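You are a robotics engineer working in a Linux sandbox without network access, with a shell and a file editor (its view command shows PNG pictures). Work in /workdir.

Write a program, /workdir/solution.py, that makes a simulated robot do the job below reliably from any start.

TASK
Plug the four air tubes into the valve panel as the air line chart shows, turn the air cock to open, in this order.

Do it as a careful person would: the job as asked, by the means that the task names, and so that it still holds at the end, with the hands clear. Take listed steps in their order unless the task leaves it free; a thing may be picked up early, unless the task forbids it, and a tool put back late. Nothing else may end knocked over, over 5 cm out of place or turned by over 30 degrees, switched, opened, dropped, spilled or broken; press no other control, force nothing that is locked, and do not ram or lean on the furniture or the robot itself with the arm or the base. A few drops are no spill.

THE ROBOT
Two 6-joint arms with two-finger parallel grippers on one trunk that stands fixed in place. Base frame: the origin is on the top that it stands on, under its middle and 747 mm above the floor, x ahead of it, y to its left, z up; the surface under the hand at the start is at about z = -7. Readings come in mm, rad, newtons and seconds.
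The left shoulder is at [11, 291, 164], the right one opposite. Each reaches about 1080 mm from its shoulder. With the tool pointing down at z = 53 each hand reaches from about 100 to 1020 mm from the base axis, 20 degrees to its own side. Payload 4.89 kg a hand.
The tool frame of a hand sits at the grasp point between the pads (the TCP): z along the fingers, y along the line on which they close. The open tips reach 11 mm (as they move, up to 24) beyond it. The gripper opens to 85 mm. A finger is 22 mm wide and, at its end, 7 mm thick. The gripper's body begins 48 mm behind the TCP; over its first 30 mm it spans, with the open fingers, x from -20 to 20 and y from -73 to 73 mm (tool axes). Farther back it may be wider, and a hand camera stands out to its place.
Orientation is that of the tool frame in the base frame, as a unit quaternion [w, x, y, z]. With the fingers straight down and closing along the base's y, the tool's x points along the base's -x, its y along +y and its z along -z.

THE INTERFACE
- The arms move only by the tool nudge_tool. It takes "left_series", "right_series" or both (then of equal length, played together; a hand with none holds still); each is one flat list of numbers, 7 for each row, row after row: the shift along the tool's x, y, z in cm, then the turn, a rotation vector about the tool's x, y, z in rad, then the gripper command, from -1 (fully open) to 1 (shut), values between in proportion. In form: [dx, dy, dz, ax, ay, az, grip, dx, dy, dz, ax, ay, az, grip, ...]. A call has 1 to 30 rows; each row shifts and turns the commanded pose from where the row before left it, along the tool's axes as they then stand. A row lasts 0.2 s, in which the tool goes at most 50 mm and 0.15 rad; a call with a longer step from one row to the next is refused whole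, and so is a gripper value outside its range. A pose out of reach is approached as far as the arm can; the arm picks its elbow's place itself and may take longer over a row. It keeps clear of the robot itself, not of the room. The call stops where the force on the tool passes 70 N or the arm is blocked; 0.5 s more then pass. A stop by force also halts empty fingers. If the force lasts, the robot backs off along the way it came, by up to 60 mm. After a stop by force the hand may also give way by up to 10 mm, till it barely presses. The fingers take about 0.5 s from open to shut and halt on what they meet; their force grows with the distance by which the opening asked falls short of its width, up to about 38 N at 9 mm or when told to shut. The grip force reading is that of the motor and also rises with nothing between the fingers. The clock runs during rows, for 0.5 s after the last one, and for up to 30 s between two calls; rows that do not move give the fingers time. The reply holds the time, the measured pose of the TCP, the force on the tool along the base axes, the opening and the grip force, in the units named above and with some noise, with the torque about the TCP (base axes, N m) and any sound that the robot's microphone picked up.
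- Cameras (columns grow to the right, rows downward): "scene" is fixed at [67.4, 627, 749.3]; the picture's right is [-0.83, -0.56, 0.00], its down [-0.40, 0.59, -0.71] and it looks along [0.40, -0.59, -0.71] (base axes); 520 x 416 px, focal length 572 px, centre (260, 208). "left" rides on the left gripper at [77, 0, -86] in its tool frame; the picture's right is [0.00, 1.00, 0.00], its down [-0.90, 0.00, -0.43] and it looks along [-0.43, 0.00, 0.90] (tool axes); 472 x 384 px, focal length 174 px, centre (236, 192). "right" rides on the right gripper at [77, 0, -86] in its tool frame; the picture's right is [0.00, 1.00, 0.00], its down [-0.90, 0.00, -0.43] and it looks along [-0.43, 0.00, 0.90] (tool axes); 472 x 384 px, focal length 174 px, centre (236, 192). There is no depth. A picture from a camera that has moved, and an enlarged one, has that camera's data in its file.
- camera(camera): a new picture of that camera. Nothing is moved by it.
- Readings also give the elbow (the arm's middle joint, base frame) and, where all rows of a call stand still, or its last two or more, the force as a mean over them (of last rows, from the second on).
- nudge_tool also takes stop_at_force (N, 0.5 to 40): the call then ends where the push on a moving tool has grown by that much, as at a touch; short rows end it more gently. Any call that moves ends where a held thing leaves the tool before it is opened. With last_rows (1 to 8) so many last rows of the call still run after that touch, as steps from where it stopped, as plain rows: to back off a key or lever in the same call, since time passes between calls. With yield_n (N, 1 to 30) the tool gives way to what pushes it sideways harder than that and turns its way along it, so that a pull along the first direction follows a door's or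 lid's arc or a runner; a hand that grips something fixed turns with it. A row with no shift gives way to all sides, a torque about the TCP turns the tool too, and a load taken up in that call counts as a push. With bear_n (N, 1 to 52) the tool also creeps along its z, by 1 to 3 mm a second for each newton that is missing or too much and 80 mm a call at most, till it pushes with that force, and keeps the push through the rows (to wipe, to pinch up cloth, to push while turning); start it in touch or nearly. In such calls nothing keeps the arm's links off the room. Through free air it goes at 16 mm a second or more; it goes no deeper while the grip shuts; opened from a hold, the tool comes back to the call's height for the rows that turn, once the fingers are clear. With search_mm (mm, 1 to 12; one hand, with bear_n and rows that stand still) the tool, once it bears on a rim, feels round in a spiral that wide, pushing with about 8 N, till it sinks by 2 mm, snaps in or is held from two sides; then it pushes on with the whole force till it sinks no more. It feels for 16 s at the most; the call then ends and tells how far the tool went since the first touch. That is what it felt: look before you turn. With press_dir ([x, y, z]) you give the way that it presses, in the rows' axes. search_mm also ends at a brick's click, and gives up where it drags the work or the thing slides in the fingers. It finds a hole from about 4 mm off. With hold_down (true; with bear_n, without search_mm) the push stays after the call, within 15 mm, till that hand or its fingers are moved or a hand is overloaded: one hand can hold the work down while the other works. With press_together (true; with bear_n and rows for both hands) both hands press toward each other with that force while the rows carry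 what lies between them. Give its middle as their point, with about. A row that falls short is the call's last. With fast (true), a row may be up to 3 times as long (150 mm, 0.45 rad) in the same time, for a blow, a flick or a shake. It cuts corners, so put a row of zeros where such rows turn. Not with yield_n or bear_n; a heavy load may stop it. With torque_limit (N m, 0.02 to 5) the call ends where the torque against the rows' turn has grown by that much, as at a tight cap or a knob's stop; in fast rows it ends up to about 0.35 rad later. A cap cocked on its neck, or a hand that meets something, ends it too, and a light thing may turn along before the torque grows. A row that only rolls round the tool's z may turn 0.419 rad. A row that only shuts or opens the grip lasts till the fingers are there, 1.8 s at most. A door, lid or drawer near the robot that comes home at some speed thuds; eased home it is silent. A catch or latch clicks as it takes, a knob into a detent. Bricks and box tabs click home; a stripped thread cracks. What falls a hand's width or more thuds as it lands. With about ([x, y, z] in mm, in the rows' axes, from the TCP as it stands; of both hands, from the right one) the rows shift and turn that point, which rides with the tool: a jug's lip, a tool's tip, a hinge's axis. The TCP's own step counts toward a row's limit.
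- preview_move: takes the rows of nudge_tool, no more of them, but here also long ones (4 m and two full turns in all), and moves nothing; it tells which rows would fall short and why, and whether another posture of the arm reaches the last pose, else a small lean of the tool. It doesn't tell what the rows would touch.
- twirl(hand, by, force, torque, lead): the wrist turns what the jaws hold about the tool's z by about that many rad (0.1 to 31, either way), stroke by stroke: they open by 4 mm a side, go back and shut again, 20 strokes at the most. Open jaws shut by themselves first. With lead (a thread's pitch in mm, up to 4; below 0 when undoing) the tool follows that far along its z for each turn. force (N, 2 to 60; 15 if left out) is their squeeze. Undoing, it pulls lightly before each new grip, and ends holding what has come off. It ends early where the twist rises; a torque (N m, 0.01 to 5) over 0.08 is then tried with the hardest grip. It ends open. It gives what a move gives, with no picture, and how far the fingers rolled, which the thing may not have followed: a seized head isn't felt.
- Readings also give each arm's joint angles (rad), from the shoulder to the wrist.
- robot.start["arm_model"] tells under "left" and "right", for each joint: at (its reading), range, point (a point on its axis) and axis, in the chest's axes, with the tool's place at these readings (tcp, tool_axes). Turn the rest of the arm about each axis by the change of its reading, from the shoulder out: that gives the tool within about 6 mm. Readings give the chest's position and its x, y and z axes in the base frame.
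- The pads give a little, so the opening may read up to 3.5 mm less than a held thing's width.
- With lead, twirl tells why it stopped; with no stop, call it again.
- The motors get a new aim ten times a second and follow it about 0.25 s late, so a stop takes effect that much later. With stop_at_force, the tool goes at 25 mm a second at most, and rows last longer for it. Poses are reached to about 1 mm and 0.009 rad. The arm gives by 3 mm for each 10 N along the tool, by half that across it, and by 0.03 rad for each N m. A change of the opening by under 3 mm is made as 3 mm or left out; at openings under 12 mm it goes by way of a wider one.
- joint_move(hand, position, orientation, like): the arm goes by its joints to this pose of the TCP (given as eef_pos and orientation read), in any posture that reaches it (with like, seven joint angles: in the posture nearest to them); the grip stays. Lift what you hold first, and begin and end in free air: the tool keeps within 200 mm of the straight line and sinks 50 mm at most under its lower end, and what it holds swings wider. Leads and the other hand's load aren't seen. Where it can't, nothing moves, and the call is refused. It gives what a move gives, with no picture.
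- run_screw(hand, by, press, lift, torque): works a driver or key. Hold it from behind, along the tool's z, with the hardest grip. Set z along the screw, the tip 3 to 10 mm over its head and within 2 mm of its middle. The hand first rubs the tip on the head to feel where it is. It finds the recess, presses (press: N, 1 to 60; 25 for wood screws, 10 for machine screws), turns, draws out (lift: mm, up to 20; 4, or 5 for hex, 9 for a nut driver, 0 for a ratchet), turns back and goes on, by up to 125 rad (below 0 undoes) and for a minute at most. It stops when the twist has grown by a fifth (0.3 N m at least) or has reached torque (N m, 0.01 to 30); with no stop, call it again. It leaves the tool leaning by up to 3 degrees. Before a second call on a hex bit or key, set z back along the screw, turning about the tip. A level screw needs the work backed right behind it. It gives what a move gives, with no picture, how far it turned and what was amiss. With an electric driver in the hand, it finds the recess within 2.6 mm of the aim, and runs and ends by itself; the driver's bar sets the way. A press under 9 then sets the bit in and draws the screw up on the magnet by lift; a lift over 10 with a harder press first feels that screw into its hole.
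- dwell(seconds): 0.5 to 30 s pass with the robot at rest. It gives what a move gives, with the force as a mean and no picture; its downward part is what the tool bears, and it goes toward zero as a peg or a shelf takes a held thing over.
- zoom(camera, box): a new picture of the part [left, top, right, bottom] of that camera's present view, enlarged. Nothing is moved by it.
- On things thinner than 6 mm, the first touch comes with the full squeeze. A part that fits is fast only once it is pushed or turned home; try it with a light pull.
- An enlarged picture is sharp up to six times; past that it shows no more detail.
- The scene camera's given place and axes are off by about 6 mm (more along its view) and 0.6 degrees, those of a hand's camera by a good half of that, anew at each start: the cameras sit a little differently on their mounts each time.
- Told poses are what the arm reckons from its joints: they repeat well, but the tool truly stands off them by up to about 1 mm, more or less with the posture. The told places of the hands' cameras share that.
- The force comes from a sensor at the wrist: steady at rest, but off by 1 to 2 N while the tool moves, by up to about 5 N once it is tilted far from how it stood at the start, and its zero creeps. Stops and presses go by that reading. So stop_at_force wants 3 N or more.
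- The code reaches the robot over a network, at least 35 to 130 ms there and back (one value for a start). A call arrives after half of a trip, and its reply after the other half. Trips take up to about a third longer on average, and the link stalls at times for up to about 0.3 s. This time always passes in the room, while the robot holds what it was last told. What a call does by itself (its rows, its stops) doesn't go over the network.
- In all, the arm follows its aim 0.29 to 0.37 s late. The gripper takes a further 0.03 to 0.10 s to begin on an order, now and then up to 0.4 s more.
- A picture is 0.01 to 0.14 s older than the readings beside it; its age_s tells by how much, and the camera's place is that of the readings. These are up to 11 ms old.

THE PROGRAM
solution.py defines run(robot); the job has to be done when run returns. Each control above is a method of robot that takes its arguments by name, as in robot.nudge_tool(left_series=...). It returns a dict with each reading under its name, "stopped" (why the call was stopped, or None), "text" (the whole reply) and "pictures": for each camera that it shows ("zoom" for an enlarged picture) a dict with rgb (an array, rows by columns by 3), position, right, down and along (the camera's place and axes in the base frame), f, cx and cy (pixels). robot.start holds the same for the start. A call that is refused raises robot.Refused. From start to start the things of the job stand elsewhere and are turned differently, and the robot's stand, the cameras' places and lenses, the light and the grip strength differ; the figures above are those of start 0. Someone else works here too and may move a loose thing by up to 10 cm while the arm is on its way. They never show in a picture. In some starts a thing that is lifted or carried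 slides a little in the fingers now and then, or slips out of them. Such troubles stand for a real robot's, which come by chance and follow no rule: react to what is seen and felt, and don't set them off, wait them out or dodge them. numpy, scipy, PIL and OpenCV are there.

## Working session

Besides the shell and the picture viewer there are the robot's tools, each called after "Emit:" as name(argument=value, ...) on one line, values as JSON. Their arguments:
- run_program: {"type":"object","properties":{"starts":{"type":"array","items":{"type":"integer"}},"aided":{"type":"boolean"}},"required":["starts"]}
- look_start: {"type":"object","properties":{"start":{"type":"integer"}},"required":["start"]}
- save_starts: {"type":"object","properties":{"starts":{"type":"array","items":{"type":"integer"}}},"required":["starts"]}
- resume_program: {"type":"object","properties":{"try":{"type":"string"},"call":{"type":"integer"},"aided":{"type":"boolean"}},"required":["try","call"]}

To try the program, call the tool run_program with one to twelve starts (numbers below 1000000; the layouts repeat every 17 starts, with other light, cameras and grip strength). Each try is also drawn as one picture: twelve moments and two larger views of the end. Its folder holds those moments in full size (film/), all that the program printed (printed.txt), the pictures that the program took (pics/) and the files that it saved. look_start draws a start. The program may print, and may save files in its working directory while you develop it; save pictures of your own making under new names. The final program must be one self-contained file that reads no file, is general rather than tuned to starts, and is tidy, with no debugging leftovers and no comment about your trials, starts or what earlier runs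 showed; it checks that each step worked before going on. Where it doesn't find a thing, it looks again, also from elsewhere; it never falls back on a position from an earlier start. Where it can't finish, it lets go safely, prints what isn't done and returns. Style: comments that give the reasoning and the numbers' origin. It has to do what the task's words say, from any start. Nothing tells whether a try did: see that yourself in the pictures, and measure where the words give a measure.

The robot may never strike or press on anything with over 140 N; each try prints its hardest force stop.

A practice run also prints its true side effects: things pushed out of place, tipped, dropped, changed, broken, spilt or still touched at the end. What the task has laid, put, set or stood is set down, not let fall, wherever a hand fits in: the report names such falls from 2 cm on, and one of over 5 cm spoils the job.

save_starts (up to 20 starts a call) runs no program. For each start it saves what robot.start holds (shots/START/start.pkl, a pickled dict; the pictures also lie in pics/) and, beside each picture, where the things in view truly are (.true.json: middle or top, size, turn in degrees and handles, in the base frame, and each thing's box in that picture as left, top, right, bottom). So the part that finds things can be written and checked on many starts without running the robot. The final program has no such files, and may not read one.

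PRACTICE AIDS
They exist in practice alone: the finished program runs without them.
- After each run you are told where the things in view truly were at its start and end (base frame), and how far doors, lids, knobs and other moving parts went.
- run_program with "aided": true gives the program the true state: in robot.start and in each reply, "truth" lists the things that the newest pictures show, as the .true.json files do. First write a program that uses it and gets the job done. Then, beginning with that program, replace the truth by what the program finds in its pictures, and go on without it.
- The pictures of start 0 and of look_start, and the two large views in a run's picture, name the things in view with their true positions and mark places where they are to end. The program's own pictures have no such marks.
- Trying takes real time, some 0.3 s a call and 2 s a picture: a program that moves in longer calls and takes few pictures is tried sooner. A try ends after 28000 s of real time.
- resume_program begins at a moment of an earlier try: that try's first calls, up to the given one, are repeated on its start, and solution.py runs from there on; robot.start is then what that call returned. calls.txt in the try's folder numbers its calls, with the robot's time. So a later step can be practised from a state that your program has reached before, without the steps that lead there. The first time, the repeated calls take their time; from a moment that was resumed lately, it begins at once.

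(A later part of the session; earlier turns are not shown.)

```bash
cd /workdir && cat src/p2_room.py
```

```text
# --------------------------------------------------------------------------- the room

class Panel:
    """The valve panel.  Its own frame: x toward the chart, y along the row toward port A,
    z up, origin amid the mouths of ports 1 to 4.  The sizes were measured in close
    pictures of a panel with a port pitch of 35.4; `scale` fits them to the one at hand."""

    PORTS = {"A": (11.8, 190.2), "B": (11.8, 116.2), "1": (0, 53.1), "2": (0, 17.7),
             "3": (0, -17.7), "4": (0, -53.1), "C": (11.8, -116.2), "D": (11.8, -190.2)}
    MOUTH_HEIGHT = 51.8     # of all ports, over the table
    RING_RADIUS = 4.6       # the bright rim of a port's bore
    COCK = (45.5, -276.1, -7.0)     # where the lever meets its axis
    LEVER = (17.0, 62.0)    # the red sleeve, from the axis
    PLATE = ((-44, -331, -60), (68, 254, -46))
    BLOCK = ((-15, -75, -50), (57, 75, -19))
    CYLINDERS = (((-3, 101, -50), (28, 200, -18)), ((-3, -200, -50), (28, -101, -18)))
    FITTINGS = (((30, -65, -20), (55, 65, -3)),         # solenoids
                ((4, 200, -38), (20, 230, -22)), ((4, -230, -38), (20, -200, -22)))     # rods
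    SUPPLY = (((41, -260, -40), (51, -75, -28)),        # pipe
              ((34, -298, -50), (57, -254, -3)), ((-20, -282, -11), (46, -270, -3)))    # cock, lever

    def __init__(self, origin, yaw, scale=1.0, port_shifts=np.zeros((8, 2))):
        self.origin, self.yaw, self.scale = np.array(origin, float), yaw, scale
        self.axes = turn(UP, yaw)
        self.ports = {name: self.place((*(at + shift), 0))
                      for (name, at), shift in zip(self.PORTS.items(), port_shifts)}

    def place(self, local):
        return self.origin + self.scale * np.asarray(local, float) @ self.axes.T

    def local(self, points):
        return (points - self.origin) @ self.axes / self.scale

    def solids(self, boxes, margin):
        return [self.place(list(itertools.product(*zip(np.subtract(low, margin), np.add(high, margin)))))
                for low, high in boxes]

    def distance(self, points):
        q = self.local(points)
        boxes = [self.PLATE, self.BLOCK, *self.CYLINDERS, *self.FITTINGS, *self.SUPPLY]
        boxes += [((x - 8, y - 8, -20), (x + 8, y + 8, 0)) for x, y in self.PORTS.values()]
        return self.scale * np.min([box_distance(q, *np.array(b, float)) for b in boxes], 0)


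class Chart:
    """The chart, a board that leans back on a foot.  Its own frame: x into it, y to the left along
    its face, z up, origin on the table amid its front edge; sizes are parts of its width."""

    HEIGHT, RIDGE = 0.632, 0.365

    def __init__(self, origin, yaw, width):
        self.origin, self.yaw, self.width = np.array(origin, float), yaw, width
        self.axes = turn(UP, yaw)
        self.marks = {}     # colour: points of its patch in the legend

    def on_face(self, left, up):
        """The point of the face this far left of its middle and this far up it (0 to 1)."""
        left, up = np.broadcast_arrays(left, up)
        return self.origin + self.width * np.stack([self.RIDGE * up, left, self.HEIGHT * up], -1) @ self.axes.T

    def outward(self, side):
        """The level way out past its left (1) or right (-1) edge."""
        return side * self.axes[:, 1]

    def distance(self, points):
        q = (points - self.origin) @ self.axes
        face = q @ unit([-self.HEIGHT, 0, self.RIDGE])
        d = np.stack([np.maximum(face, -q[..., 0]), np.abs(q[..., 1]) - self.width / 2,
                      q[..., 2] - self.HEIGHT * self.width], -1)
        return np.linalg.norm(np.maximum(d, 0), axis=-1) + np.minimum(d.max(-1), 0)


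class Room:
    """What the arms must keep clear of, as far as it is known yet."""

    def __init__(self):
        self.table = -5.0       # the robot stands on it, on plates of about this height
        self.walls = []
        self.panel = None
        self.chart = None
        self.seated = {}        # port name: colour of the plug in it
        self.popped = False     # whether a plug was heard to come out since they were last looked at

    def fixed_distance(self, points):
        """To the trunk (post, head and mast), the walls, the next work place and the chart."""
        distances = [segment_distance(points, np.zeros(3), 170 * UP) - 50,
                     np.linalg.norm(points - [35, 0, 130], axis=-1) - 35,
                     segment_distance(points, 170 * UP, np.array([-330.0, 0, 900])) - 32]
        # The walls stand some 20 mm behind the line at which the bench hides them.
        distances += [far + 10 - points @ outward for outward, far in self.walls]
        if self.panel:
            distances.append(box_distance(self.panel.local(points), np.array([60.0, 580, -99]), np.array([900.0, 2000, 250])))
        # Until it is found, the chart is somewhere beyond the tubes, and lower than the hands start.
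        distances.append(self.chart.distance(points) if self.chart else
                         box_distance(points, np.array([340.0, -900, -50]), np.array([1200.0, 900, 290])))
        return np.min(distances, 0)

    def floor(self, point):
        """The height of what fingers meet beside a plug at this point: the table, or the panel's plate."""
        low, high = np.array(Panel.PLATE, float)
        on_plate = box_distance(self.panel.local(point)[:2], low[:2], high[:2]) < 22
        return self.panel.place(high)[2] if on_plate else self.table

    def low_distance(self, points):
        """To the table and the panel."""
        d = points[..., 2] - self.table
        return d if self.panel is None else np.minimum(d, self.panel.distance(points))

    def arch_distance(self, points):
        """To the space in which the tubes that are plugged in may stand."""
        if not self.seated:
            return np.full(points.shape[:-1], np.inf)
        along = [Panel.PORTS[name][1] for name in self.seated]
        return box_distance(self.panel.local(points), np.array([-45, min(along) - 5, -50]),
                            np.array([15, max(along) + 5, 130]))


# --------------------------------------------------------------------------- pictures

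class Picture:
    """A picture with its camera, whose mount can be corrected afterwards."""

    def __init__(self, data, hand):
        self.rgb, self.f, self.hand, self.gap = data["rgb"], data["f"], hand, hand.gap
        self.centre = np.array([data["cx"], data["cy"]]) - 0.5  # cx and cy count from a pixel's edge
        self.told_at = np.array(data["position"], float)
        self.told_axes = np.array([data["right"], data["down"], data["along"]], float)
        R = self.told_axes.T @ CAMERA_AXES
        self.tool = Pose(self.told_at - R @ CAMERA_AT, R)
        self.remount(hand.mount)

    def remount(self, mount):
        """mount: the camera's shift (mm) and turn (degrees) on the hand, in the tool's axes."""
        self.at = self.told_at + self.tool.R @ mount[:3]
        self.axes = Rotation.from_rotvec(self.tool.R @ np.radians(mount[3:])).apply(self.told_axes)
        return self

    def project(self, points):
        q = (points - self.at) @ self.axes.T
        return self.centre + self.f * q[..., :2] / np.maximum(q[..., 2:], 1.0)

    def ray(self, pixels):
        q = (np.asarray(pixels, float) - self.centre) / self.f
        return unit(np.concatenate([q, np.ones_like(q[..., :1])], -1) @ self.axes)

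    def on_level(self, pixels, z):
        ray = self.ray(pixels)
        return self.at + ray * (z - self.at[2]) / ray[..., 2:]

    def sample(self, image, points, outside=0.0):
        """The image's values where these points appear."""
        uv = self.project(points).astype(np.float32)
        rows = uv if uv.ndim == 3 else uv.reshape(1, -1, 2)
        values = cv2.remap(image, rows, None, cv2.INTER_LINEAR, borderMode=cv2.BORDER_CONSTANT,
                           borderValue=(outside,) * 4)
        return values.reshape(uv.shape[:-1] + image.shape[2:])

    def shade(self, solids):
        """True where any of these convex solids, each given by its corners, appears."""
        mask = np.zeros(self.rgb.shape[:2], np.uint8)
        for corners in solids:
            uv = np.clip(self.project(np.array(corners, float)), -3e4, 3e4)
            cv2.fillConvexPoly(mask, cv2.convexHull(np.round(uv).astype(np.int32)), 1)
        return mask > 0

    def unhidden(self):
        """True where the hand's own fingers and body are not in the way."""
        tip, half = tip_reach(self.gap), self.gap / 2
        parts = [[(x, y, z) for x in (-22, 22) for y in (-45, 45) for z in (-47, -75)]]
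        for s in (-1, 1):
            parts.append([(x, s * y, z) for x in (-12, 12) for y, z in
                          ((half - 1, tip + 1), (half + 9, tip + 1), (half - 1, tip - 45), (half + 18, tip - 45))])
            parts.append([(x, s * y, z) for x in (-20, 20) for y, z in
                          ((half, tip - 40), (half + 30, tip - 36), (0.3 * half, -70), (78, -70))])
        return ~self.shade(self.tool.p + np.array(corners, float) @ self.tool.R.T for corners in parts)


def level_grid(centre, half_x, half_y, step, axes=np.eye(3)):
    """Points of a level rectangle, rows along the first axis and columns along the second."""
    x, y = np.meshgrid(np.arange(-half_x, half_x + step / 2, step),
                       np.arange(-half_y, half_y + step / 2, step), indexing="ij")
    return centre + x[..., None] * axes[:, 0] + y[..., None] * axes[:, 1]


# --------------------------------------------------------------------------- moving a hand

LEASH = 345.0   # a tube is about 360 long between its plugs; a held end stays this near the other


class Hand(Arm):
    """One arm with its gripper and camera."""

    def __init__(self, name, robot, readings, room):
        super().__init__(name, robot.start)
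        self.robot, self.readings, self.room = robot, readings, room
        self.gap = FULL_GAP         # the opening asked for
        self.mount = np.zeros(6)
        self.other = None
        self.leash = None           # while it holds a tube's second end: the port with the first
        # It waits at its own side, high enough for the other hand to work beneath it.
        self.rest = Pose(np.array([400.0, self.side * 380, 530]), attitude(0))
        self.station = self.rest    # where it is while the other hand works

    def read(self, what):
        return np.array(self.readings[f"{self.name}_{what}"], float)

    @property
    def pose(self):
        w, x, y, z = self.read("orientation")
        return Pose(self.read("eef_pos"), Rotation.from_quat([x, y, z, w]).as_matrix())

    @property
    def opening(self):
        return float(self.read("opening"))

    def clearance(self, pose, gap=None, working=False):
        """Room to spare (mm) at each pose, beyond a safe margin; negative where it won't do.
        A working hand may go among the tubes and put its fingertips to the table or the panel."""
        room, other = self.room, self.other
        joints, at, points, radii = self.balls(pose, max(self.opening, self.gap) if gap is None else gap)
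        index = np.arange(len(radii))
        margin = np.where(index < self.HAND, 12.0, 3.0 if working else 20.0)
        low_margin = np.where(working & (radii < 15), -np.inf, margin)
        spare = np.minimum(room.fixed_distance(points) - margin, room.low_distance(points) - low_margin)
        # A joint that gets under an arch would pull its plug out.  The shoulder has no choice.
        arch_margin = np.select([index < self.ELBOW, np.tile(not working, len(index)), index < self.HAND, radii > 21],
                                [-np.inf, 25, 5, -15], -np.inf)
        spare = np.minimum(spare, room.arch_distance(points) - arch_margin)
        # The arm's own links, as thick as the robot's controller takes them to be.
        shoulder, upper_end, elbow, fore_end = (
            at[k][..., None, :] for k in ("shoulder", "upper_end", "elbow", "fore_end"))
        for first, a, b, radius in ((self.WRIST, shoulder, upper_end, 82), (self.WRIST, shoulder, self.base, 90),
                                    (self.HAND, elbow, fore_end, 62),
                                    *((self.WRIST, arm.base * [1, 1, 0], arm.base, 85) for arm in (self, other))):
            spare[..., first:] = np.minimum(spare[..., first:], segment_distance(points[..., first:, :], a, b) - radius)
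        _, _, centres, sizes = other.balls(other.station, FULL_GAP)
        apart = cdist(points.reshape(-1, 3), centres[sizes > 10]) - sizes[sizes > 10]
        spare = np.minimum(spare, apart.min(1).reshape(spare.shape) - 28)
        spare = np.nan_to_num((spare - radii).min(-1), nan=-300)
        if self.leash is not None:
            spare = np.minimum(spare, LEASH - np.linalg.norm(pose.p - self.leash, axis=-1))
        # A degree of room in a joint is counted as 3 mm, and 4 degrees are kept in hand.
        return np.minimum(spare, 3 * (self.slack(joints) - 4))

    def routes(self, start, goal):
        """Those of some simple ways (straight, or by a few high points) that are clear, the shortest
        first.  Ways that may brush the standing tubes come last."""
        def raised(pose, z, angles=None):
            R = pose.R if angles is None else attitude(*angles)
            return Pose(np.array([*pose.p[:2], max(z, pose.p[2])]), R)

        def length(way):
            return sum(len(self.between(a, b).p) for a, b in zip([start] + way, way))

        def clear(a, b, working):
            poses = self.between(a, b, 20, 6)
            # Near its ends a way may be as tight as the ends themselves are.
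            return np.all(self.clearance(poses, working=working) >= np.min([
                np.minimum(8 * working, tight - 2 + 0.15 * np.linalg.norm(poses.p - p, axis=-1))
                for p, tight in zip(ends.p, tightness[working])], 0))

        ends = stacked([start, goal])
        tightness = {working: self.clearance(ends, working=working) for working in (False, True)}
        yaws = self.angles(start)[0], self.angles(goal)[0]
        ways = [[]]
        for z in (140, 240, 340, 420):
            if z > ends.p[:, 2].min():
                ways += [[raised(start, z)], [raised(goal, z)], [raised(start, z), raised(goal, z)]]
            ways.append([raised(start, z, (yaws[0], 0, 0)), raised(goal, z, (yaws[1], 0, 0))])
            for x, y in ((330, 0), (380, 250 * self.side), (420, -100 * self.side)):
                hub = Pose(np.array([x, y, z], float), attitude(np.mean(yaws)))
                ways += [[hub], [raised(start, z), hub, raised(goal, z)]]
        brushing = []
        for way in sorted((w + [goal] for w in ways), key=length):
            if all(clear(a, b, True) for a, b in zip([start] + way, way)):
                if all(clear(a, b, False) for a, b in zip([start] + way, way)):
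                    yield way
                else:
                    brushing.append(way)
        yield from sorted(brushing, key=lambda way: -len(way))

    def rows(self, goals, step, twist):
        """Rows of a shift (mm) and a turn (rad) in the tool's axes that lead straight through these poses."""
        rows, now = [], self.pose
        for goal in goals:
            for p, R in zip(*self.between(now, goal, step, twist)):
                rows.append([*((p - now.p) @ now.R), *Rotation.from_matrix(now.R.T @ R).as_rotvec()])
                now = Pose(p, R)
        return rows

    def series(self, rows):
        grip = np.clip(1 - 2 * self.gap / FULL_GAP, -1, 1)
        return {f"{self.name}_series": [float(v) for row in rows for v in (*np.divide(row[:3], 10), *row[3:], grip)]}

    def send(self, rows, **options):
        """Play these rows, 30 to a call; gives the last reply."""
        for i in range(0, len(rows), 30):
            reply = self.robot.nudge_tool(**self.series(rows[i:i + 30]), **options)
            self.readings.update(reply)
            self.room.popped |= "pop" in str(reply.get("heard"))
            if reply["stopped"] or "out of reach" in reply["text"]:
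                break
        return reply

    def move(self, *goals, step=40.0, twist=7.5, **options):
        """Go straight through these poses; step and twist are those of a row (0.2 s)."""
        return self.send(self.rows(goals, step, twist), **options)

    def in_reach(self, *goals):
        """Whether the robot itself would go through these poses.  A preview takes 30 rows, but long ones."""
        coarse = (self.rows(goals, 40 * k, 7.5 * k) for k in (1, 1.5, 2, 3, 5, 100))
        rows = next(rows for rows in coarse if len(rows) <= 30)
        return "fall short" not in self.robot.preview_move(**self.series(rows))["text"]

    def off_by(self, goal):
        """How far the tool is from a pose, a degree counted as a millimetre."""
        now = self.pose
        return max(np.linalg.norm(goal.p - now.p), np.degrees(Rotation.from_matrix(now.R.T @ goal.R).magnitude()))

    def reach(self, *goals, within=3.0, **options):
        """Move, and make sure that the hand has arrived.  If it is stopped, it backs off the way it came."""
        way = [self.pose, *goals]
        reply = self.move(*goals, **options)
        if not reply["stopped"] and within < self.off_by(goals[-1]) < 25:
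            reply = self.move(goals[-1], step=10)
        if "blocked" in (reply["stopped"] or ""):
            trail = way[:1] + [Pose(*pose) for a, b in zip(way, goals) for pose in zip(*self.between(a, b))]
            self.move(trail[max(0, np.argmin([self.off_by(pose) for pose in trail]) - 2)], step=20)
        if reply["stopped"] or self.off_by(goals[-1]) > max(within, 3.0):
            raise Setback(f"the {self.name} hand did not arrive: {reply['stopped'] or 'it fell short'}")

    def way_to(self, goal, *onward):
        """A clear way to the goal, and from there straight through any further poses; or None."""
        ways = (way + list(onward) for way in itertools.islice(self.routes(self.pose, goal), 5))
        return next((way for way in ways if self.in_reach(*way)), None)

    def travel(self, goal, *onward, **options):
        way = self.way_to(goal, *onward)
        if way is None:
            raise Setback(f"no clear way for the {self.name} hand")
        self.reach(*way, **options)

    def set_gap(self, gap):
        self.gap = gap
        return self.send([[0] * 6])

    def choose_rest(self):
        """As far out as the walls allow.  The shoulder turns with the arm, and must not stand over the ports."""
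        rests = stacked([Pose(np.array([x, self.side * y, 530]), attitude(0))
                         for x, y in np.linspace((400, 380), (480, 180), 11)])
        spare = self.clearance(rests) - 5
        if self.room.panel:
            _, at = self.solve(rests)
            row = (self.room.panel.place((6, y, 0)) * [1, 1, 0] for y in (-210, 210))
            housing = (at["shoulder"] + np.multiply.outer([-40, 30], at["inward"])) * [1, 1, 0]
            spare = np.minimum(spare, segment_distance(housing, *row).min(0) - 90)
        best = np.argmax(np.minimum(spare, 0))
        self.rest = self.station = Pose(rests.p[best], rests.R[best])

    def park(self):
        if self.off_by(self.rest) > 10:
            self.travel(self.rest, within=10)

    def snap(self, target=None, half=None):
        """A picture: all of the view, or as much as shows `half` mm above and below the target."""
        if target is None:
            return Picture(self.robot.camera(camera=self.name)["pictures"][self.name], self)
        lens, pose = self.robot.start["pictures"][self.name], self.pose
        q = CAMERA_AXES @ ((target - pose.p) @ pose.R - CAMERA_AT - self.mount[:3])
        size = np.array(lens["rgb"].shape[1::-1])
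        reach = size / 2 * np.clip(lens["f"] * half / q[2] / (size[1] / 2), 1 / 6, 0.9)
        middle = np.clip([lens["cx"], lens["cy"]] + lens["f"] * q[:2] / q[2], reach, size - reach)
        box = [int(round(v)) for v in (*(middle - reach), *(middle + reach))]
        return Picture(self.robot.zoom(camera=self.name, box=box)["pictures"]["zoom"], self)

    @staticmethod
    def eye_pose(eye, target, yaw, inward):
        """The pose with the camera at `eye` that has the target `inward` degrees from the tool's z,
        toward the fingers.  The fingertips are at 31, the picture's upper edge at -22."""
        sight = unit(target - eye)
        top = unit(-level(yaw) + (level(yaw) @ sight) * sight)
        c, s = np.cos(np.radians(inward)), np.sin(np.radians(inward))
        x, z = c * top - s * sight, c * sight + s * top
        R = np.column_stack([x, np.cross(z, x), z])
        return Pose(eye - R @ CAMERA_AT, R)

    def go_to_first(self, poses):
        """Go to the first of these poses that is clear and can be reached; tells whether there was one."""
        poses = list(poses)
        spare = self.clearance(stacked(poses))
        for pose in [q for q, s in zip(poses, spare) if s > 0][:6]:
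            way = self.way_to(pose)
            if way:
                self.reach(*way, within=10)
                return True
        return False
```

```bash
cd /workdir && cat src/p4_chart.py src/p5_plug.py src/p6_sight.py
```

```text
# --------------------------------------------------------------------------- reading the chart

# Hue and its tolerance, and the saturation at which a pixel counts half.  The table's own colour
# is warm, with a saturation of up to 0.4: red and yellow must exceed that, blue and green need not.
COLOURS = {"blue": (218, 24, 0.3), "yellow": (43, 17, 0.57), "red": (2, 18, 0.53), "green": (134, 30, 0.27)}


def colour_maps(picture):
    """For each of the tubes' colours, how clearly each pixel has it (0 to 1)."""
    hue, saturation, value = hue_and_saturation(picture.rgb)
    lit = ramp(value, 0.07, 0.13)
    return {colour: (lit * ramp(np.abs(wrap(hue - middle)), within + 4, within - 4)
                     * ramp(saturation, pale - 0.07, pale + 0.07)).astype(np.float32)
            for colour, (middle, within, pale) in COLOURS.items()}


def peaks(image, least, size):
    """Indices of the local maxima that reach `least`, the highest first."""
    found = np.argwhere((image >= least) & (image == ndimage.maximum_filter(image, size)))
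    return found[np.argsort(-image[tuple(found.T)])]


def read_chart(picture, room):
    """The chart and its wiring, {colour: (port, port)}, or None.

    It draws the ports as a row of eight dots in the panel's own order, each in the colour of
    its tube.  Any two dots are tried as the row's ends, which fixes the card's place and size."""
    names = list(Panel.PORTS)
    along, up = np.array([0.403, 0.247, 0.111, 0.037, -0.037, -0.111, -0.247, -0.403]), 0.449
    size = 4.0 * picture.f / 420   # a quarter of a dot, in pixels
    free, maps = picture.unhidden(), colour_maps(picture)
    dots = [cv2.GaussianBlur(m * free, (0, 0), size) - cv2.GaussianBlur(m * free, (0, 0), 3 * size)
            for m in maps.values()]
    pixels = peaks(np.max(dots, 0), 0.25, int(4 * size) | 1)[:60, ::-1]
    dots = np.stack([ndimage.maximum_filter(d, 3) for d in dots], -1)
    feet, height = picture.on_level(pixels, room.table), picture.at[2] - room.table
    best = (0.25, None)
    for i, j in itertools.permutations(range(len(pixels)), 2):
        span = np.linalg.norm(feet[i] - feet[j])
        width = span / (2 * along[0] + up * Chart.HEIGHT * span / height)
        yaw = bearing(feet[i] - feet[j]) - 90
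        if not 330 < width < 520 or abs(wrap(yaw - room.panel.yaw)) > 50:
            continue
        middle = picture.on_level(pixels[[i, j]], room.table + up * Chart.HEIGHT * width).mean(0)
        chart = Chart(middle - up * width * (Chart.RIDGE * level(yaw) + Chart.HEIGHT * UP), yaw, width)
        seen = picture.sample(dots, chart.on_face(along, up))
        wiring = {colour: tuple(n for n, s in zip(names, seen) if s.argmax() == k)
                  for k, colour in enumerate(COLOURS)}
        # Each tube joins a valve (a digit) to a cylinder (a letter).
        if seen.max(1).min() > best[0] and all(sorted(map(str.isdigit, w)) == [False, True] for w in wiring.values()):
            best = (seen.max(1).min(), (chart, wiring))
            legend = chart.on_face(*np.meshgrid(np.linspace(-0.48, 0.48, 100), np.linspace(0.08, 0.3, 16)))
            chart.marks = {colour: legend[ndimage.binary_erosion(picture.sample(m, legend) > 0.5)]
                           for colour, m in maps.items()}
    return best[1]


def chart_in_place(chart, pictures):
    """Whether the patches of its legend, or all but one, still show where they were."""
    seen = [[len(chart.marks[colour]) and picture.sample(m, chart.marks[colour]).mean()
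             for colour, m in colour_maps(picture).items()] for picture in pictures]
    return np.sum(np.max(seen, 0) > 0.4) >= len(COLOURS) - 1


# --------------------------------------------------------------------------- plugs

PICK_GAP = 18.5     # 2.5 mm to spare on each side of a plug, and narrow between other tubes
FREE_GAP = 21.0     # enough to let go of a plug, and clear of the next port's
PAD_CORNER = np.array([-PAD_HALF_WIDTH, 0, tip_reach(13)])     # the lowest, as the hand leans to pick
SLANTS = (45, 37, 53, 30, 22)   # of the hand from the upright, over a plug that lies flat


def lowest_fingertip(pose):
    corners = list(itertools.product((-PAD_HALF_WIDTH, PAD_HALF_WIDTH),
                                     np.array([-1, 1]) * (PICK_GAP / 2 + PAD_THICKNESS), [PAD_CORNER[2]]))
    return pose.p[2] + np.min(corners @ pose.R[2])


class Plug(namedtuple("Plug", "colour centre nose")):
    """A plug: the middle of its coloured body, and the way its metal nipple points."""

    RADIUS, HALF, NIPPLE = 6.65, 11.2, 12.0
    # Points of its coloured outline, as (along the axis, aside, toward the rim's bulge): the body's
    # sides and front rim, then the collar behind it (radius 5, to -16) and the tube (radius 3).
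    OUTLINE = np.array([(along, side * aside, out) for side in (-1, 1) for along, aside, out in (
        (-8, 6.65, 0), (-4, 6.65, 0), (0, 6.65, 0), (3, 6.65, 0), (6, 6.65, 0), (9, 6.65, 0),
        (11.2, 5.2, 4.1), (11.2, 4.0, 5.3), (11.2, 2.5, 6.2), (11.2, 0.8, 6.6),
        (-10.5, 5.9, -3.1), (-14, 5, 0), (-15.9, 4.1, -2.9), (-20, 3, 0), (-24, 3, 0), (-28, 3, 0), (-32, 3, 0))])

    @property
    def tip(self):
        return self.centre + (self.HALF + self.NIPPLE) * self.nose

    @property
    def tilt(self):
        return np.degrees(np.arcsin(-self.nose[2]))

    def grips(self, floor, slants=SLANTS):
        """Tool poses that hold it, the best first, and how much too high the floor keeps each.
        A pad's corner reaches just past the plug's underside, and so far behind its middle
        that the fingers end 3 mm short of the port's collet."""
        poses, raised = [], []
        for spin, slant in itertools.product((0, 20, -20, 40, -40, 65, -65), slants):
            R = turn(self.nose, spin) @ attitude(bearing(self.nose) + 180, slant - self.tilt)
            back = np.interp(slant, (22, 30, 37, 45, 53), (12.4, 11, 8.6, 4.5, 1.5))
            p = self.centre - back * self.nose + 6.5 * np.cross(self.nose, R[:, 1]) - R @ PAD_CORNER
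            sunk = max(floor + 0.7 - lowest_fingertip(Pose(p, R)), 0)
            # Only a plug that stands up off the floor can be taken from aside.
            if spin == 0 or sunk < 1:
                poses.append(Pose(p + sunk * UP, R))
                raised.append(sunk)
        return stacked(poses), np.array(raised)

    def way_out(self, R):
        """The way by which fingers with these axes come and go: the steepest that passes
        the plug on both sides, unless that runs along the tube."""
        up = unit(UP - R[..., 2, 1, None] * R[..., 1])
        return np.where((up + R[..., 2]) @ self.nose[:, None] > 0, up, -R[..., 2])

    def in_tool(self, pose):
        return Plug(self.colour, (self.centre - pose.p) @ pose.R, self.nose @ pose.R)

    def in_room(self, pose):
        return Plug(self.colour, pose.p + pose.R @ self.centre, pose.R @ self.nose)

    def moved(self, grip, place):
        """The pose that takes the plug, held with this grip, to that place by a level turn."""
        about = turn(UP, bearing(place.nose) - bearing(self.nose))
        return Pose(place.centre + (grip.p - self.centre) @ about.T, about @ grip.R)

    def carried(self, tip, yaw, tilt=90.0):
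        """For a plug given in the tool's frame: the pose that has its tip at this point, nose down by `tilt`."""
        R = attitude(yaw, np.degrees(np.arctan2(self.nose[2], self.nose[0])) - tilt)
        return Pose(tip - R @ self.tip, R)


# --------------------------------------------------------------------------- finding plugs

class Sight:
    """What one picture shows of the tubes: for each colour, how deep each pixel lies inside it."""

    def __init__(self, picture, room):
        self.picture, self.room = picture, room
        # The chart's drawing and the seated plugs have the tubes' colours too, the cock and its pipe two of them.
        free = picture.unhidden() & ~picture.shade(
            [room.chart.on_face([-0.5, 0.5, 0.5, -0.5], [0.09, 0.09, 1, 1])]
            + [room.panel.ports[port] + list(itertools.product((-8, 8), (-8, 8), (0, 28))) for port in room.seated])
        self.clear = dict.fromkeys(COLOURS, free)
        self.clear["red"] = self.clear["yellow"] = free & ~picture.shade(room.panel.solids(Panel.SUPPLY, 1.5))
        self.maps = {colour: m * self.clear[colour] for colour, m in colour_maps(picture).items()}
        # The plate's orange lies between red and yellow, 5 to 13 degrees of hue from red.
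        hue, plate = wrap(hue_and_saturation(picture.rgb)[0]), picture.shade(room.panel.solids([Panel.PLATE, *Panel.FITTINGS], 1.5))
        if plate.any():
            hue -= np.median(np.append(hue[plate & (plate_orange(picture.rgb) > 0.5)], 15))
            self.maps["red"][plate] *= ramp(hue[plate], -3, -5.5)
            self.maps["yellow"][plate] *= ramp(hue[plate], 12, 18)
        self.outlines, self.others = {}, {}
        self.mm = (picture.at[2] - room.table) / max(-picture.axes[2, 2], 0.5) / picture.f    # a pixel, on the table

    def outline(self, colour):
        """Two layers: the signed distance (pixels) into the colour, and 1 where an edge of it would show."""
        if colour not in self.outlines:
            fine = cv2.resize(self.maps[colour], None, fx=2, fy=2, interpolation=cv2.INTER_LINEAR) > 0.5
            # Highlights leave streaks without colour, some 2 mm wide.
            size = int(5 / self.mm) | 1
            fine = cv2.morphologyEx(fine.astype(np.uint8), cv2.MORPH_CLOSE,
                                    cv2.getStructuringElement(cv2.MORPH_ELLIPSE, (size, size)))
            holes, _ = ndimage.label(fine == 0)
            fine[(np.bincount(holes.ravel()) < 20 * size ** 2)[holes]] = 1
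            inside, outside = (cv2.distanceTransform(m, cv2.DIST_L2, cv2.DIST_MASK_PRECISE) for m in (fine, 1 - fine))
            depth = cv2.resize(np.clip(inside - outside, -200, 200) / 2, None, fx=0.5, fy=0.5,
                               interpolation=cv2.INTER_AREA)
            others = np.max([m for name, m in self.maps.items() if name != colour], 0) > 0.5
            known = ndimage.binary_erosion(self.clear[colour] & ~others, iterations=2)
            self.outlines[colour] = np.dstack([depth, known]).astype(np.float32)
        return self.outlines[colour]

    def lumps(self, colour):
        """Pixels amid patches of the colour as thick as a plug.  A tube is half as thick."""
        depth = self.outline(colour)[..., 0] * self.mm
        found = peaks(cv2.GaussianBlur(np.maximum(depth, 0), (0, 0), 3 / self.mm), 2.7, int(16 / self.mm) | 1)
        return [at[::-1] for at in found if 4.2 < depth[tuple(at)] < 12][:8]

    def lying_across(self, colour):
        """The colours that fill a break in this colour's tube: those tubes lie on top of it."""
        labels, _ = ndimage.label(self.maps[colour] > 0.5, np.ones((3, 3)))
        areas = np.bincount(labels.ravel())[1:] * self.mm ** 2
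        pieces = [np.argwhere(labels == k + 1) for k in np.argsort(-areas)[:6] if areas[k] > 50]
        across = set()
        for a, b in itertools.combinations(pieces, 2):
            apart, nearest = cKDTree(a).query(b)
            if apart.min() * self.mm < 60:
                line = np.linspace(a[nearest[apart.argmin()]], b[apart.argmin()], 12)[2:-2].round().astype(int)
                across |= {other for other, m in self.maps.items()
                           if other != colour and m[tuple(line.T)].mean() > 0.4}
        return across

    def clutter(self, points, colour):
        """1 where another tube or something black (the hose) shows at these points; nan where they are hidden."""
        if colour not in self.others:
            brightness = cv2.GaussianBlur(self.picture.rgb.max(2).astype(np.float32), (0, 0), 2 / self.mm)
            things = np.max([m for name, m in self.maps.items() if name != colour]
                            + [ramp(brightness / np.median(brightness), 0.36, 0.28)], 0)
            self.others[colour] = np.where(self.clear["blue"], things, np.nan).astype(np.float32)
        return self.picture.sample(self.others[colour], points, np.nan)

    def filled(self, plug):
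        """The part of the plug's body that shows its colour.  The plug may be a stack of many."""
        centre, nose = plug.centre[..., None, :], plug.nose[..., None, :]
        across = unit(np.cross(nose, centre - self.picture.at))
        along, aside = np.array(list(itertools.product((-8, -4, 0, 4, 8), (-4.5, 0, 4.5)))).T[..., None]
        depth = self.picture.sample(self.outline(plug.colour), centre + along * nose + aside * across)[..., 0]
        return (depth > 0).mean(-1)

    def misfit(self, plug):
        """For points on the plug's outline: how far (mm) they lie inside its colour, and their weights.
        The plug may be a stack of many."""
        centre, nose = plug.centre[..., None, :], plug.nose[..., None, :]
        view = centre - self.picture.at
        across = unit(np.cross(nose, view))
        facing = (unit(view) * nose).sum(-1, keepdims=True)
        # An end's rim is on the outline with the half that appears to bulge away from the body.
        bulge = np.cross(across, nose) * -np.sign(facing)
        along, aside, out = Plug.OUTLINE.T[..., None]
        depth, known = np.moveaxis(self.picture.sample(
            self.outline(plug.colour), centre + along * nose + aside * across + out * bulge), -1, 0)
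        # Where the plug faces the camera, its nipple hides the middle of the front rim.
        behind_nipple = (facing < -0.15) & (along > 0) & (np.abs(aside) < 3.6)
        # Seen at a slant, the body covers the first of what is behind it.
        covered = (aside ** 2 < 25.5) & (along < 0) & (
            (-Plug.HALF - along) * np.sqrt(1 - facing ** 2) < (Plug.RADIUS - np.abs(aside) / 2 + out) * np.abs(facing))
        pixels = self.picture.project(centre + across) - self.picture.project(centre)
        return depth / np.linalg.norm(pixels, axis=-1), known * ~(behind_nipple | covered)[..., 0]


def fit_plug(guess, sights, any_way=True):
    """The plug whose outline best fits these sights, starting from a guess; and how well it fits (0 to 1)."""
    lowest = sights[0].room.table + Plug.RADIUS

    def match(plug):
        good = shown = 0
        for sight in sights:
            depth, weight = sight.misfit(plug)
            # Blur and shade make an outline look up to a pixel thicker or thinner all round.
            thicker = (weight * np.clip(depth, -3, 3)).sum(-1, keepdims=True) / (weight.sum(-1, keepdims=True) + 1)
            good += (weight * ramp(np.abs(depth - np.clip(thicker, -sight.mm, sight.mm)), 2.6, 0.7)).sum(-1)
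            shown += weight.sum(-1)
        # What is hidden counts neither way, but half an outline is too little to go by.  Seen
        # end on, a plug is a mere disc that fits any lump, so a steep one must fit better.
        part = good / np.maximum(shown, len(Plug.OUTLINE))
        return part * np.max([sight.filled(plug) for sight in sights], 0) - 0.12 * plug.nose[..., 2] ** 2

    def unpack(x):
        return Plug(guess.colour, x[:3], unit(x[3:6]))

    def refine(start):
        weights = [sight.misfit(start)[1] for sight in sights]

        def residuals(x):
            # x[6]: how much thicker it looks than it is.  Short of a second view, it lies on the table.
            plug = unpack(x)
            return np.concatenate([w * (sight.misfit(plug)[0] - x[6]) for sight, w in zip(sights, weights)] + [[
                10 * (np.linalg.norm(x[3:6]) - 1), 2 * x[6], 0.03 * (x[2] - lowest), 0.5 * x[5]]])

        steps = np.diag([0.4] * 3 + [0.03] * 3 + [0.2])     # wide enough to ride over the pixels' steps
        return unpack(least_squares(
            residuals, [*start.centre, *start.nose, 0.0],
            lambda x: np.column_stack([(residuals(x + d) - residuals(x - d)) / (2 * d.sum()) for d in steps]),
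            loss="cauchy", f_scale=1.0, x_scale=steps.diagonal(), max_nfev=15).x)

    starts = [guess]
    if any_way:
        noses = np.array([np.cos(tilt) * level(way) - np.sin(tilt) * UP for tilt in np.radians([0, 25, 50, 75, -25])
                          for way in np.arange(0, 360, 15.0)])
        tries = Plug(guess.colour, np.concatenate([guess.centre + s * noses for s in (-3, 0, 3)]), np.tile(noses, (3, 1)))
        score = match(tries)
        if score.max() < 0.35:
            return guess, 0.0
        best = {*np.argsort(-score)[:2], np.argmax(score * (tries.nose[:, 2] == 0))}
        starts = [Plug(guess.colour, tries.centre[i], tries.nose[i]) for i in best]
    best = refine(max(map(refine, starts), key=match))
    # The depth is the least certain, and the plug cannot lie in the table.
    view = np.mean([sight.picture.at for sight in sights if sight.filled(best) > 0.5] or [sights[-1].picture.at], 0) - best.centre
    return best._replace(centre=best.centre + view / view[2] * max(lowest - best.centre[2], 0)), float(match(best))


def find_plugs(sights, colour):
    """All plugs of this colour that the sights show, with how well each fits, the best first."""
    table = sights[0].room.table
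    rays = [(sight.picture.at, sight.picture.ray(pixel)) for sight in sights for pixel in sight.lumps(colour)]
    places = []
    for (a, u), (b, v) in itertools.combinations(rays, 2):
        if np.linalg.norm(a - b) > 30 and u @ v < 0.995:
            s, t = np.linalg.lstsq(np.column_stack([u, -v]), b - a, rcond=None)[0]
            if np.linalg.norm(a + s * u - b - t * v) < 8 and -5 < a[2] + s * u[2] - table < 200:
                places.append((a + s * u + b + t * v) / 2)
    places += [a + u * (table + Plug.RADIUS - a[2]) / u[2] for a, u in rays]
    found = []
    for place in places:
        if all(np.linalg.norm(place - plug.centre) > 10 for plug, _ in found):
            plug, fit = fit_plug(Plug(colour, place, UP), sights)
            if fit > 0.74 and plug.centre[2] > table:
                found.append((plug, fit))
    found.sort(key=lambda f: -f[1])
    return [(plug, fit) for i, (plug, fit) in enumerate(found)
            if all(np.linalg.norm(plug.centre - better.centre) > 20 for better, _ in found[:i])]


def crowding(plug, sights):
    """How much of the table under the fingertips is taken by other things (0 to 1), right and left of the plug."""
    table = sights[0].room.table
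    ahead = level(bearing(plug.nose))
    sides = np.array([level_grid(np.array([*plug.centre[:2], table + 4]) - 4 * ahead + side * 12 * np.cross(UP, ahead),
                                 6, 5, 1.0, turn(UP, bearing(ahead))) for side in (-1, 1)])
    # What is low shows there from every side; what hangs above it does not.
    seen = np.fmin.reduce([sight.clutter(sides, plug.colour).mean((1, 2)) for sight in sights])
    # The fingers stay over the tubes if the plug is raised by as much as they are thick.
    raised = ramp(plug.centre[2] - table - Plug.RADIUS, 5, 9)
    return np.nan_to_num(seen) * (1 - 0.8 * raised)


def caught_at(colour, sights):
    """The corner of the chart (1: left, -1: right) that stands on this tube, or 0.
    Such a tube runs in under the front edge, and comes out again behind the side edge."""
    chart = sights[0].room.chart

    def shows(points):
        return [sight.picture.sample(sight.maps[colour], points).sum() > 25 for sight in sights]

    for side in (1, -1):
        corner, inward, back = chart.on_face(side / 2, 0) + 3 * UP, -chart.outward(side), chart.axes[:, 0]
        if (any(shows(level_grid(corner + 50 * inward, 5, 42, 1.0, chart.axes)))
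                and any(shows(level_grid(corner - 45 * inward + 65 * back, 55, 45, 1.0, chart.axes)))):
            return side
    return 0


def litter(plug, sights):
    """How much of the table within 25 mm of where a plug is to lie is taken by other things (0 to 1)."""
    around = level_grid(np.array([*plug.centre[:2], sights[0].room.table + 3]), 25, 25, 2.0)
    return np.nan_to_num(np.fmin.reduce([sight.clutter(around, plug.colour) for sight in sights])).mean()
```

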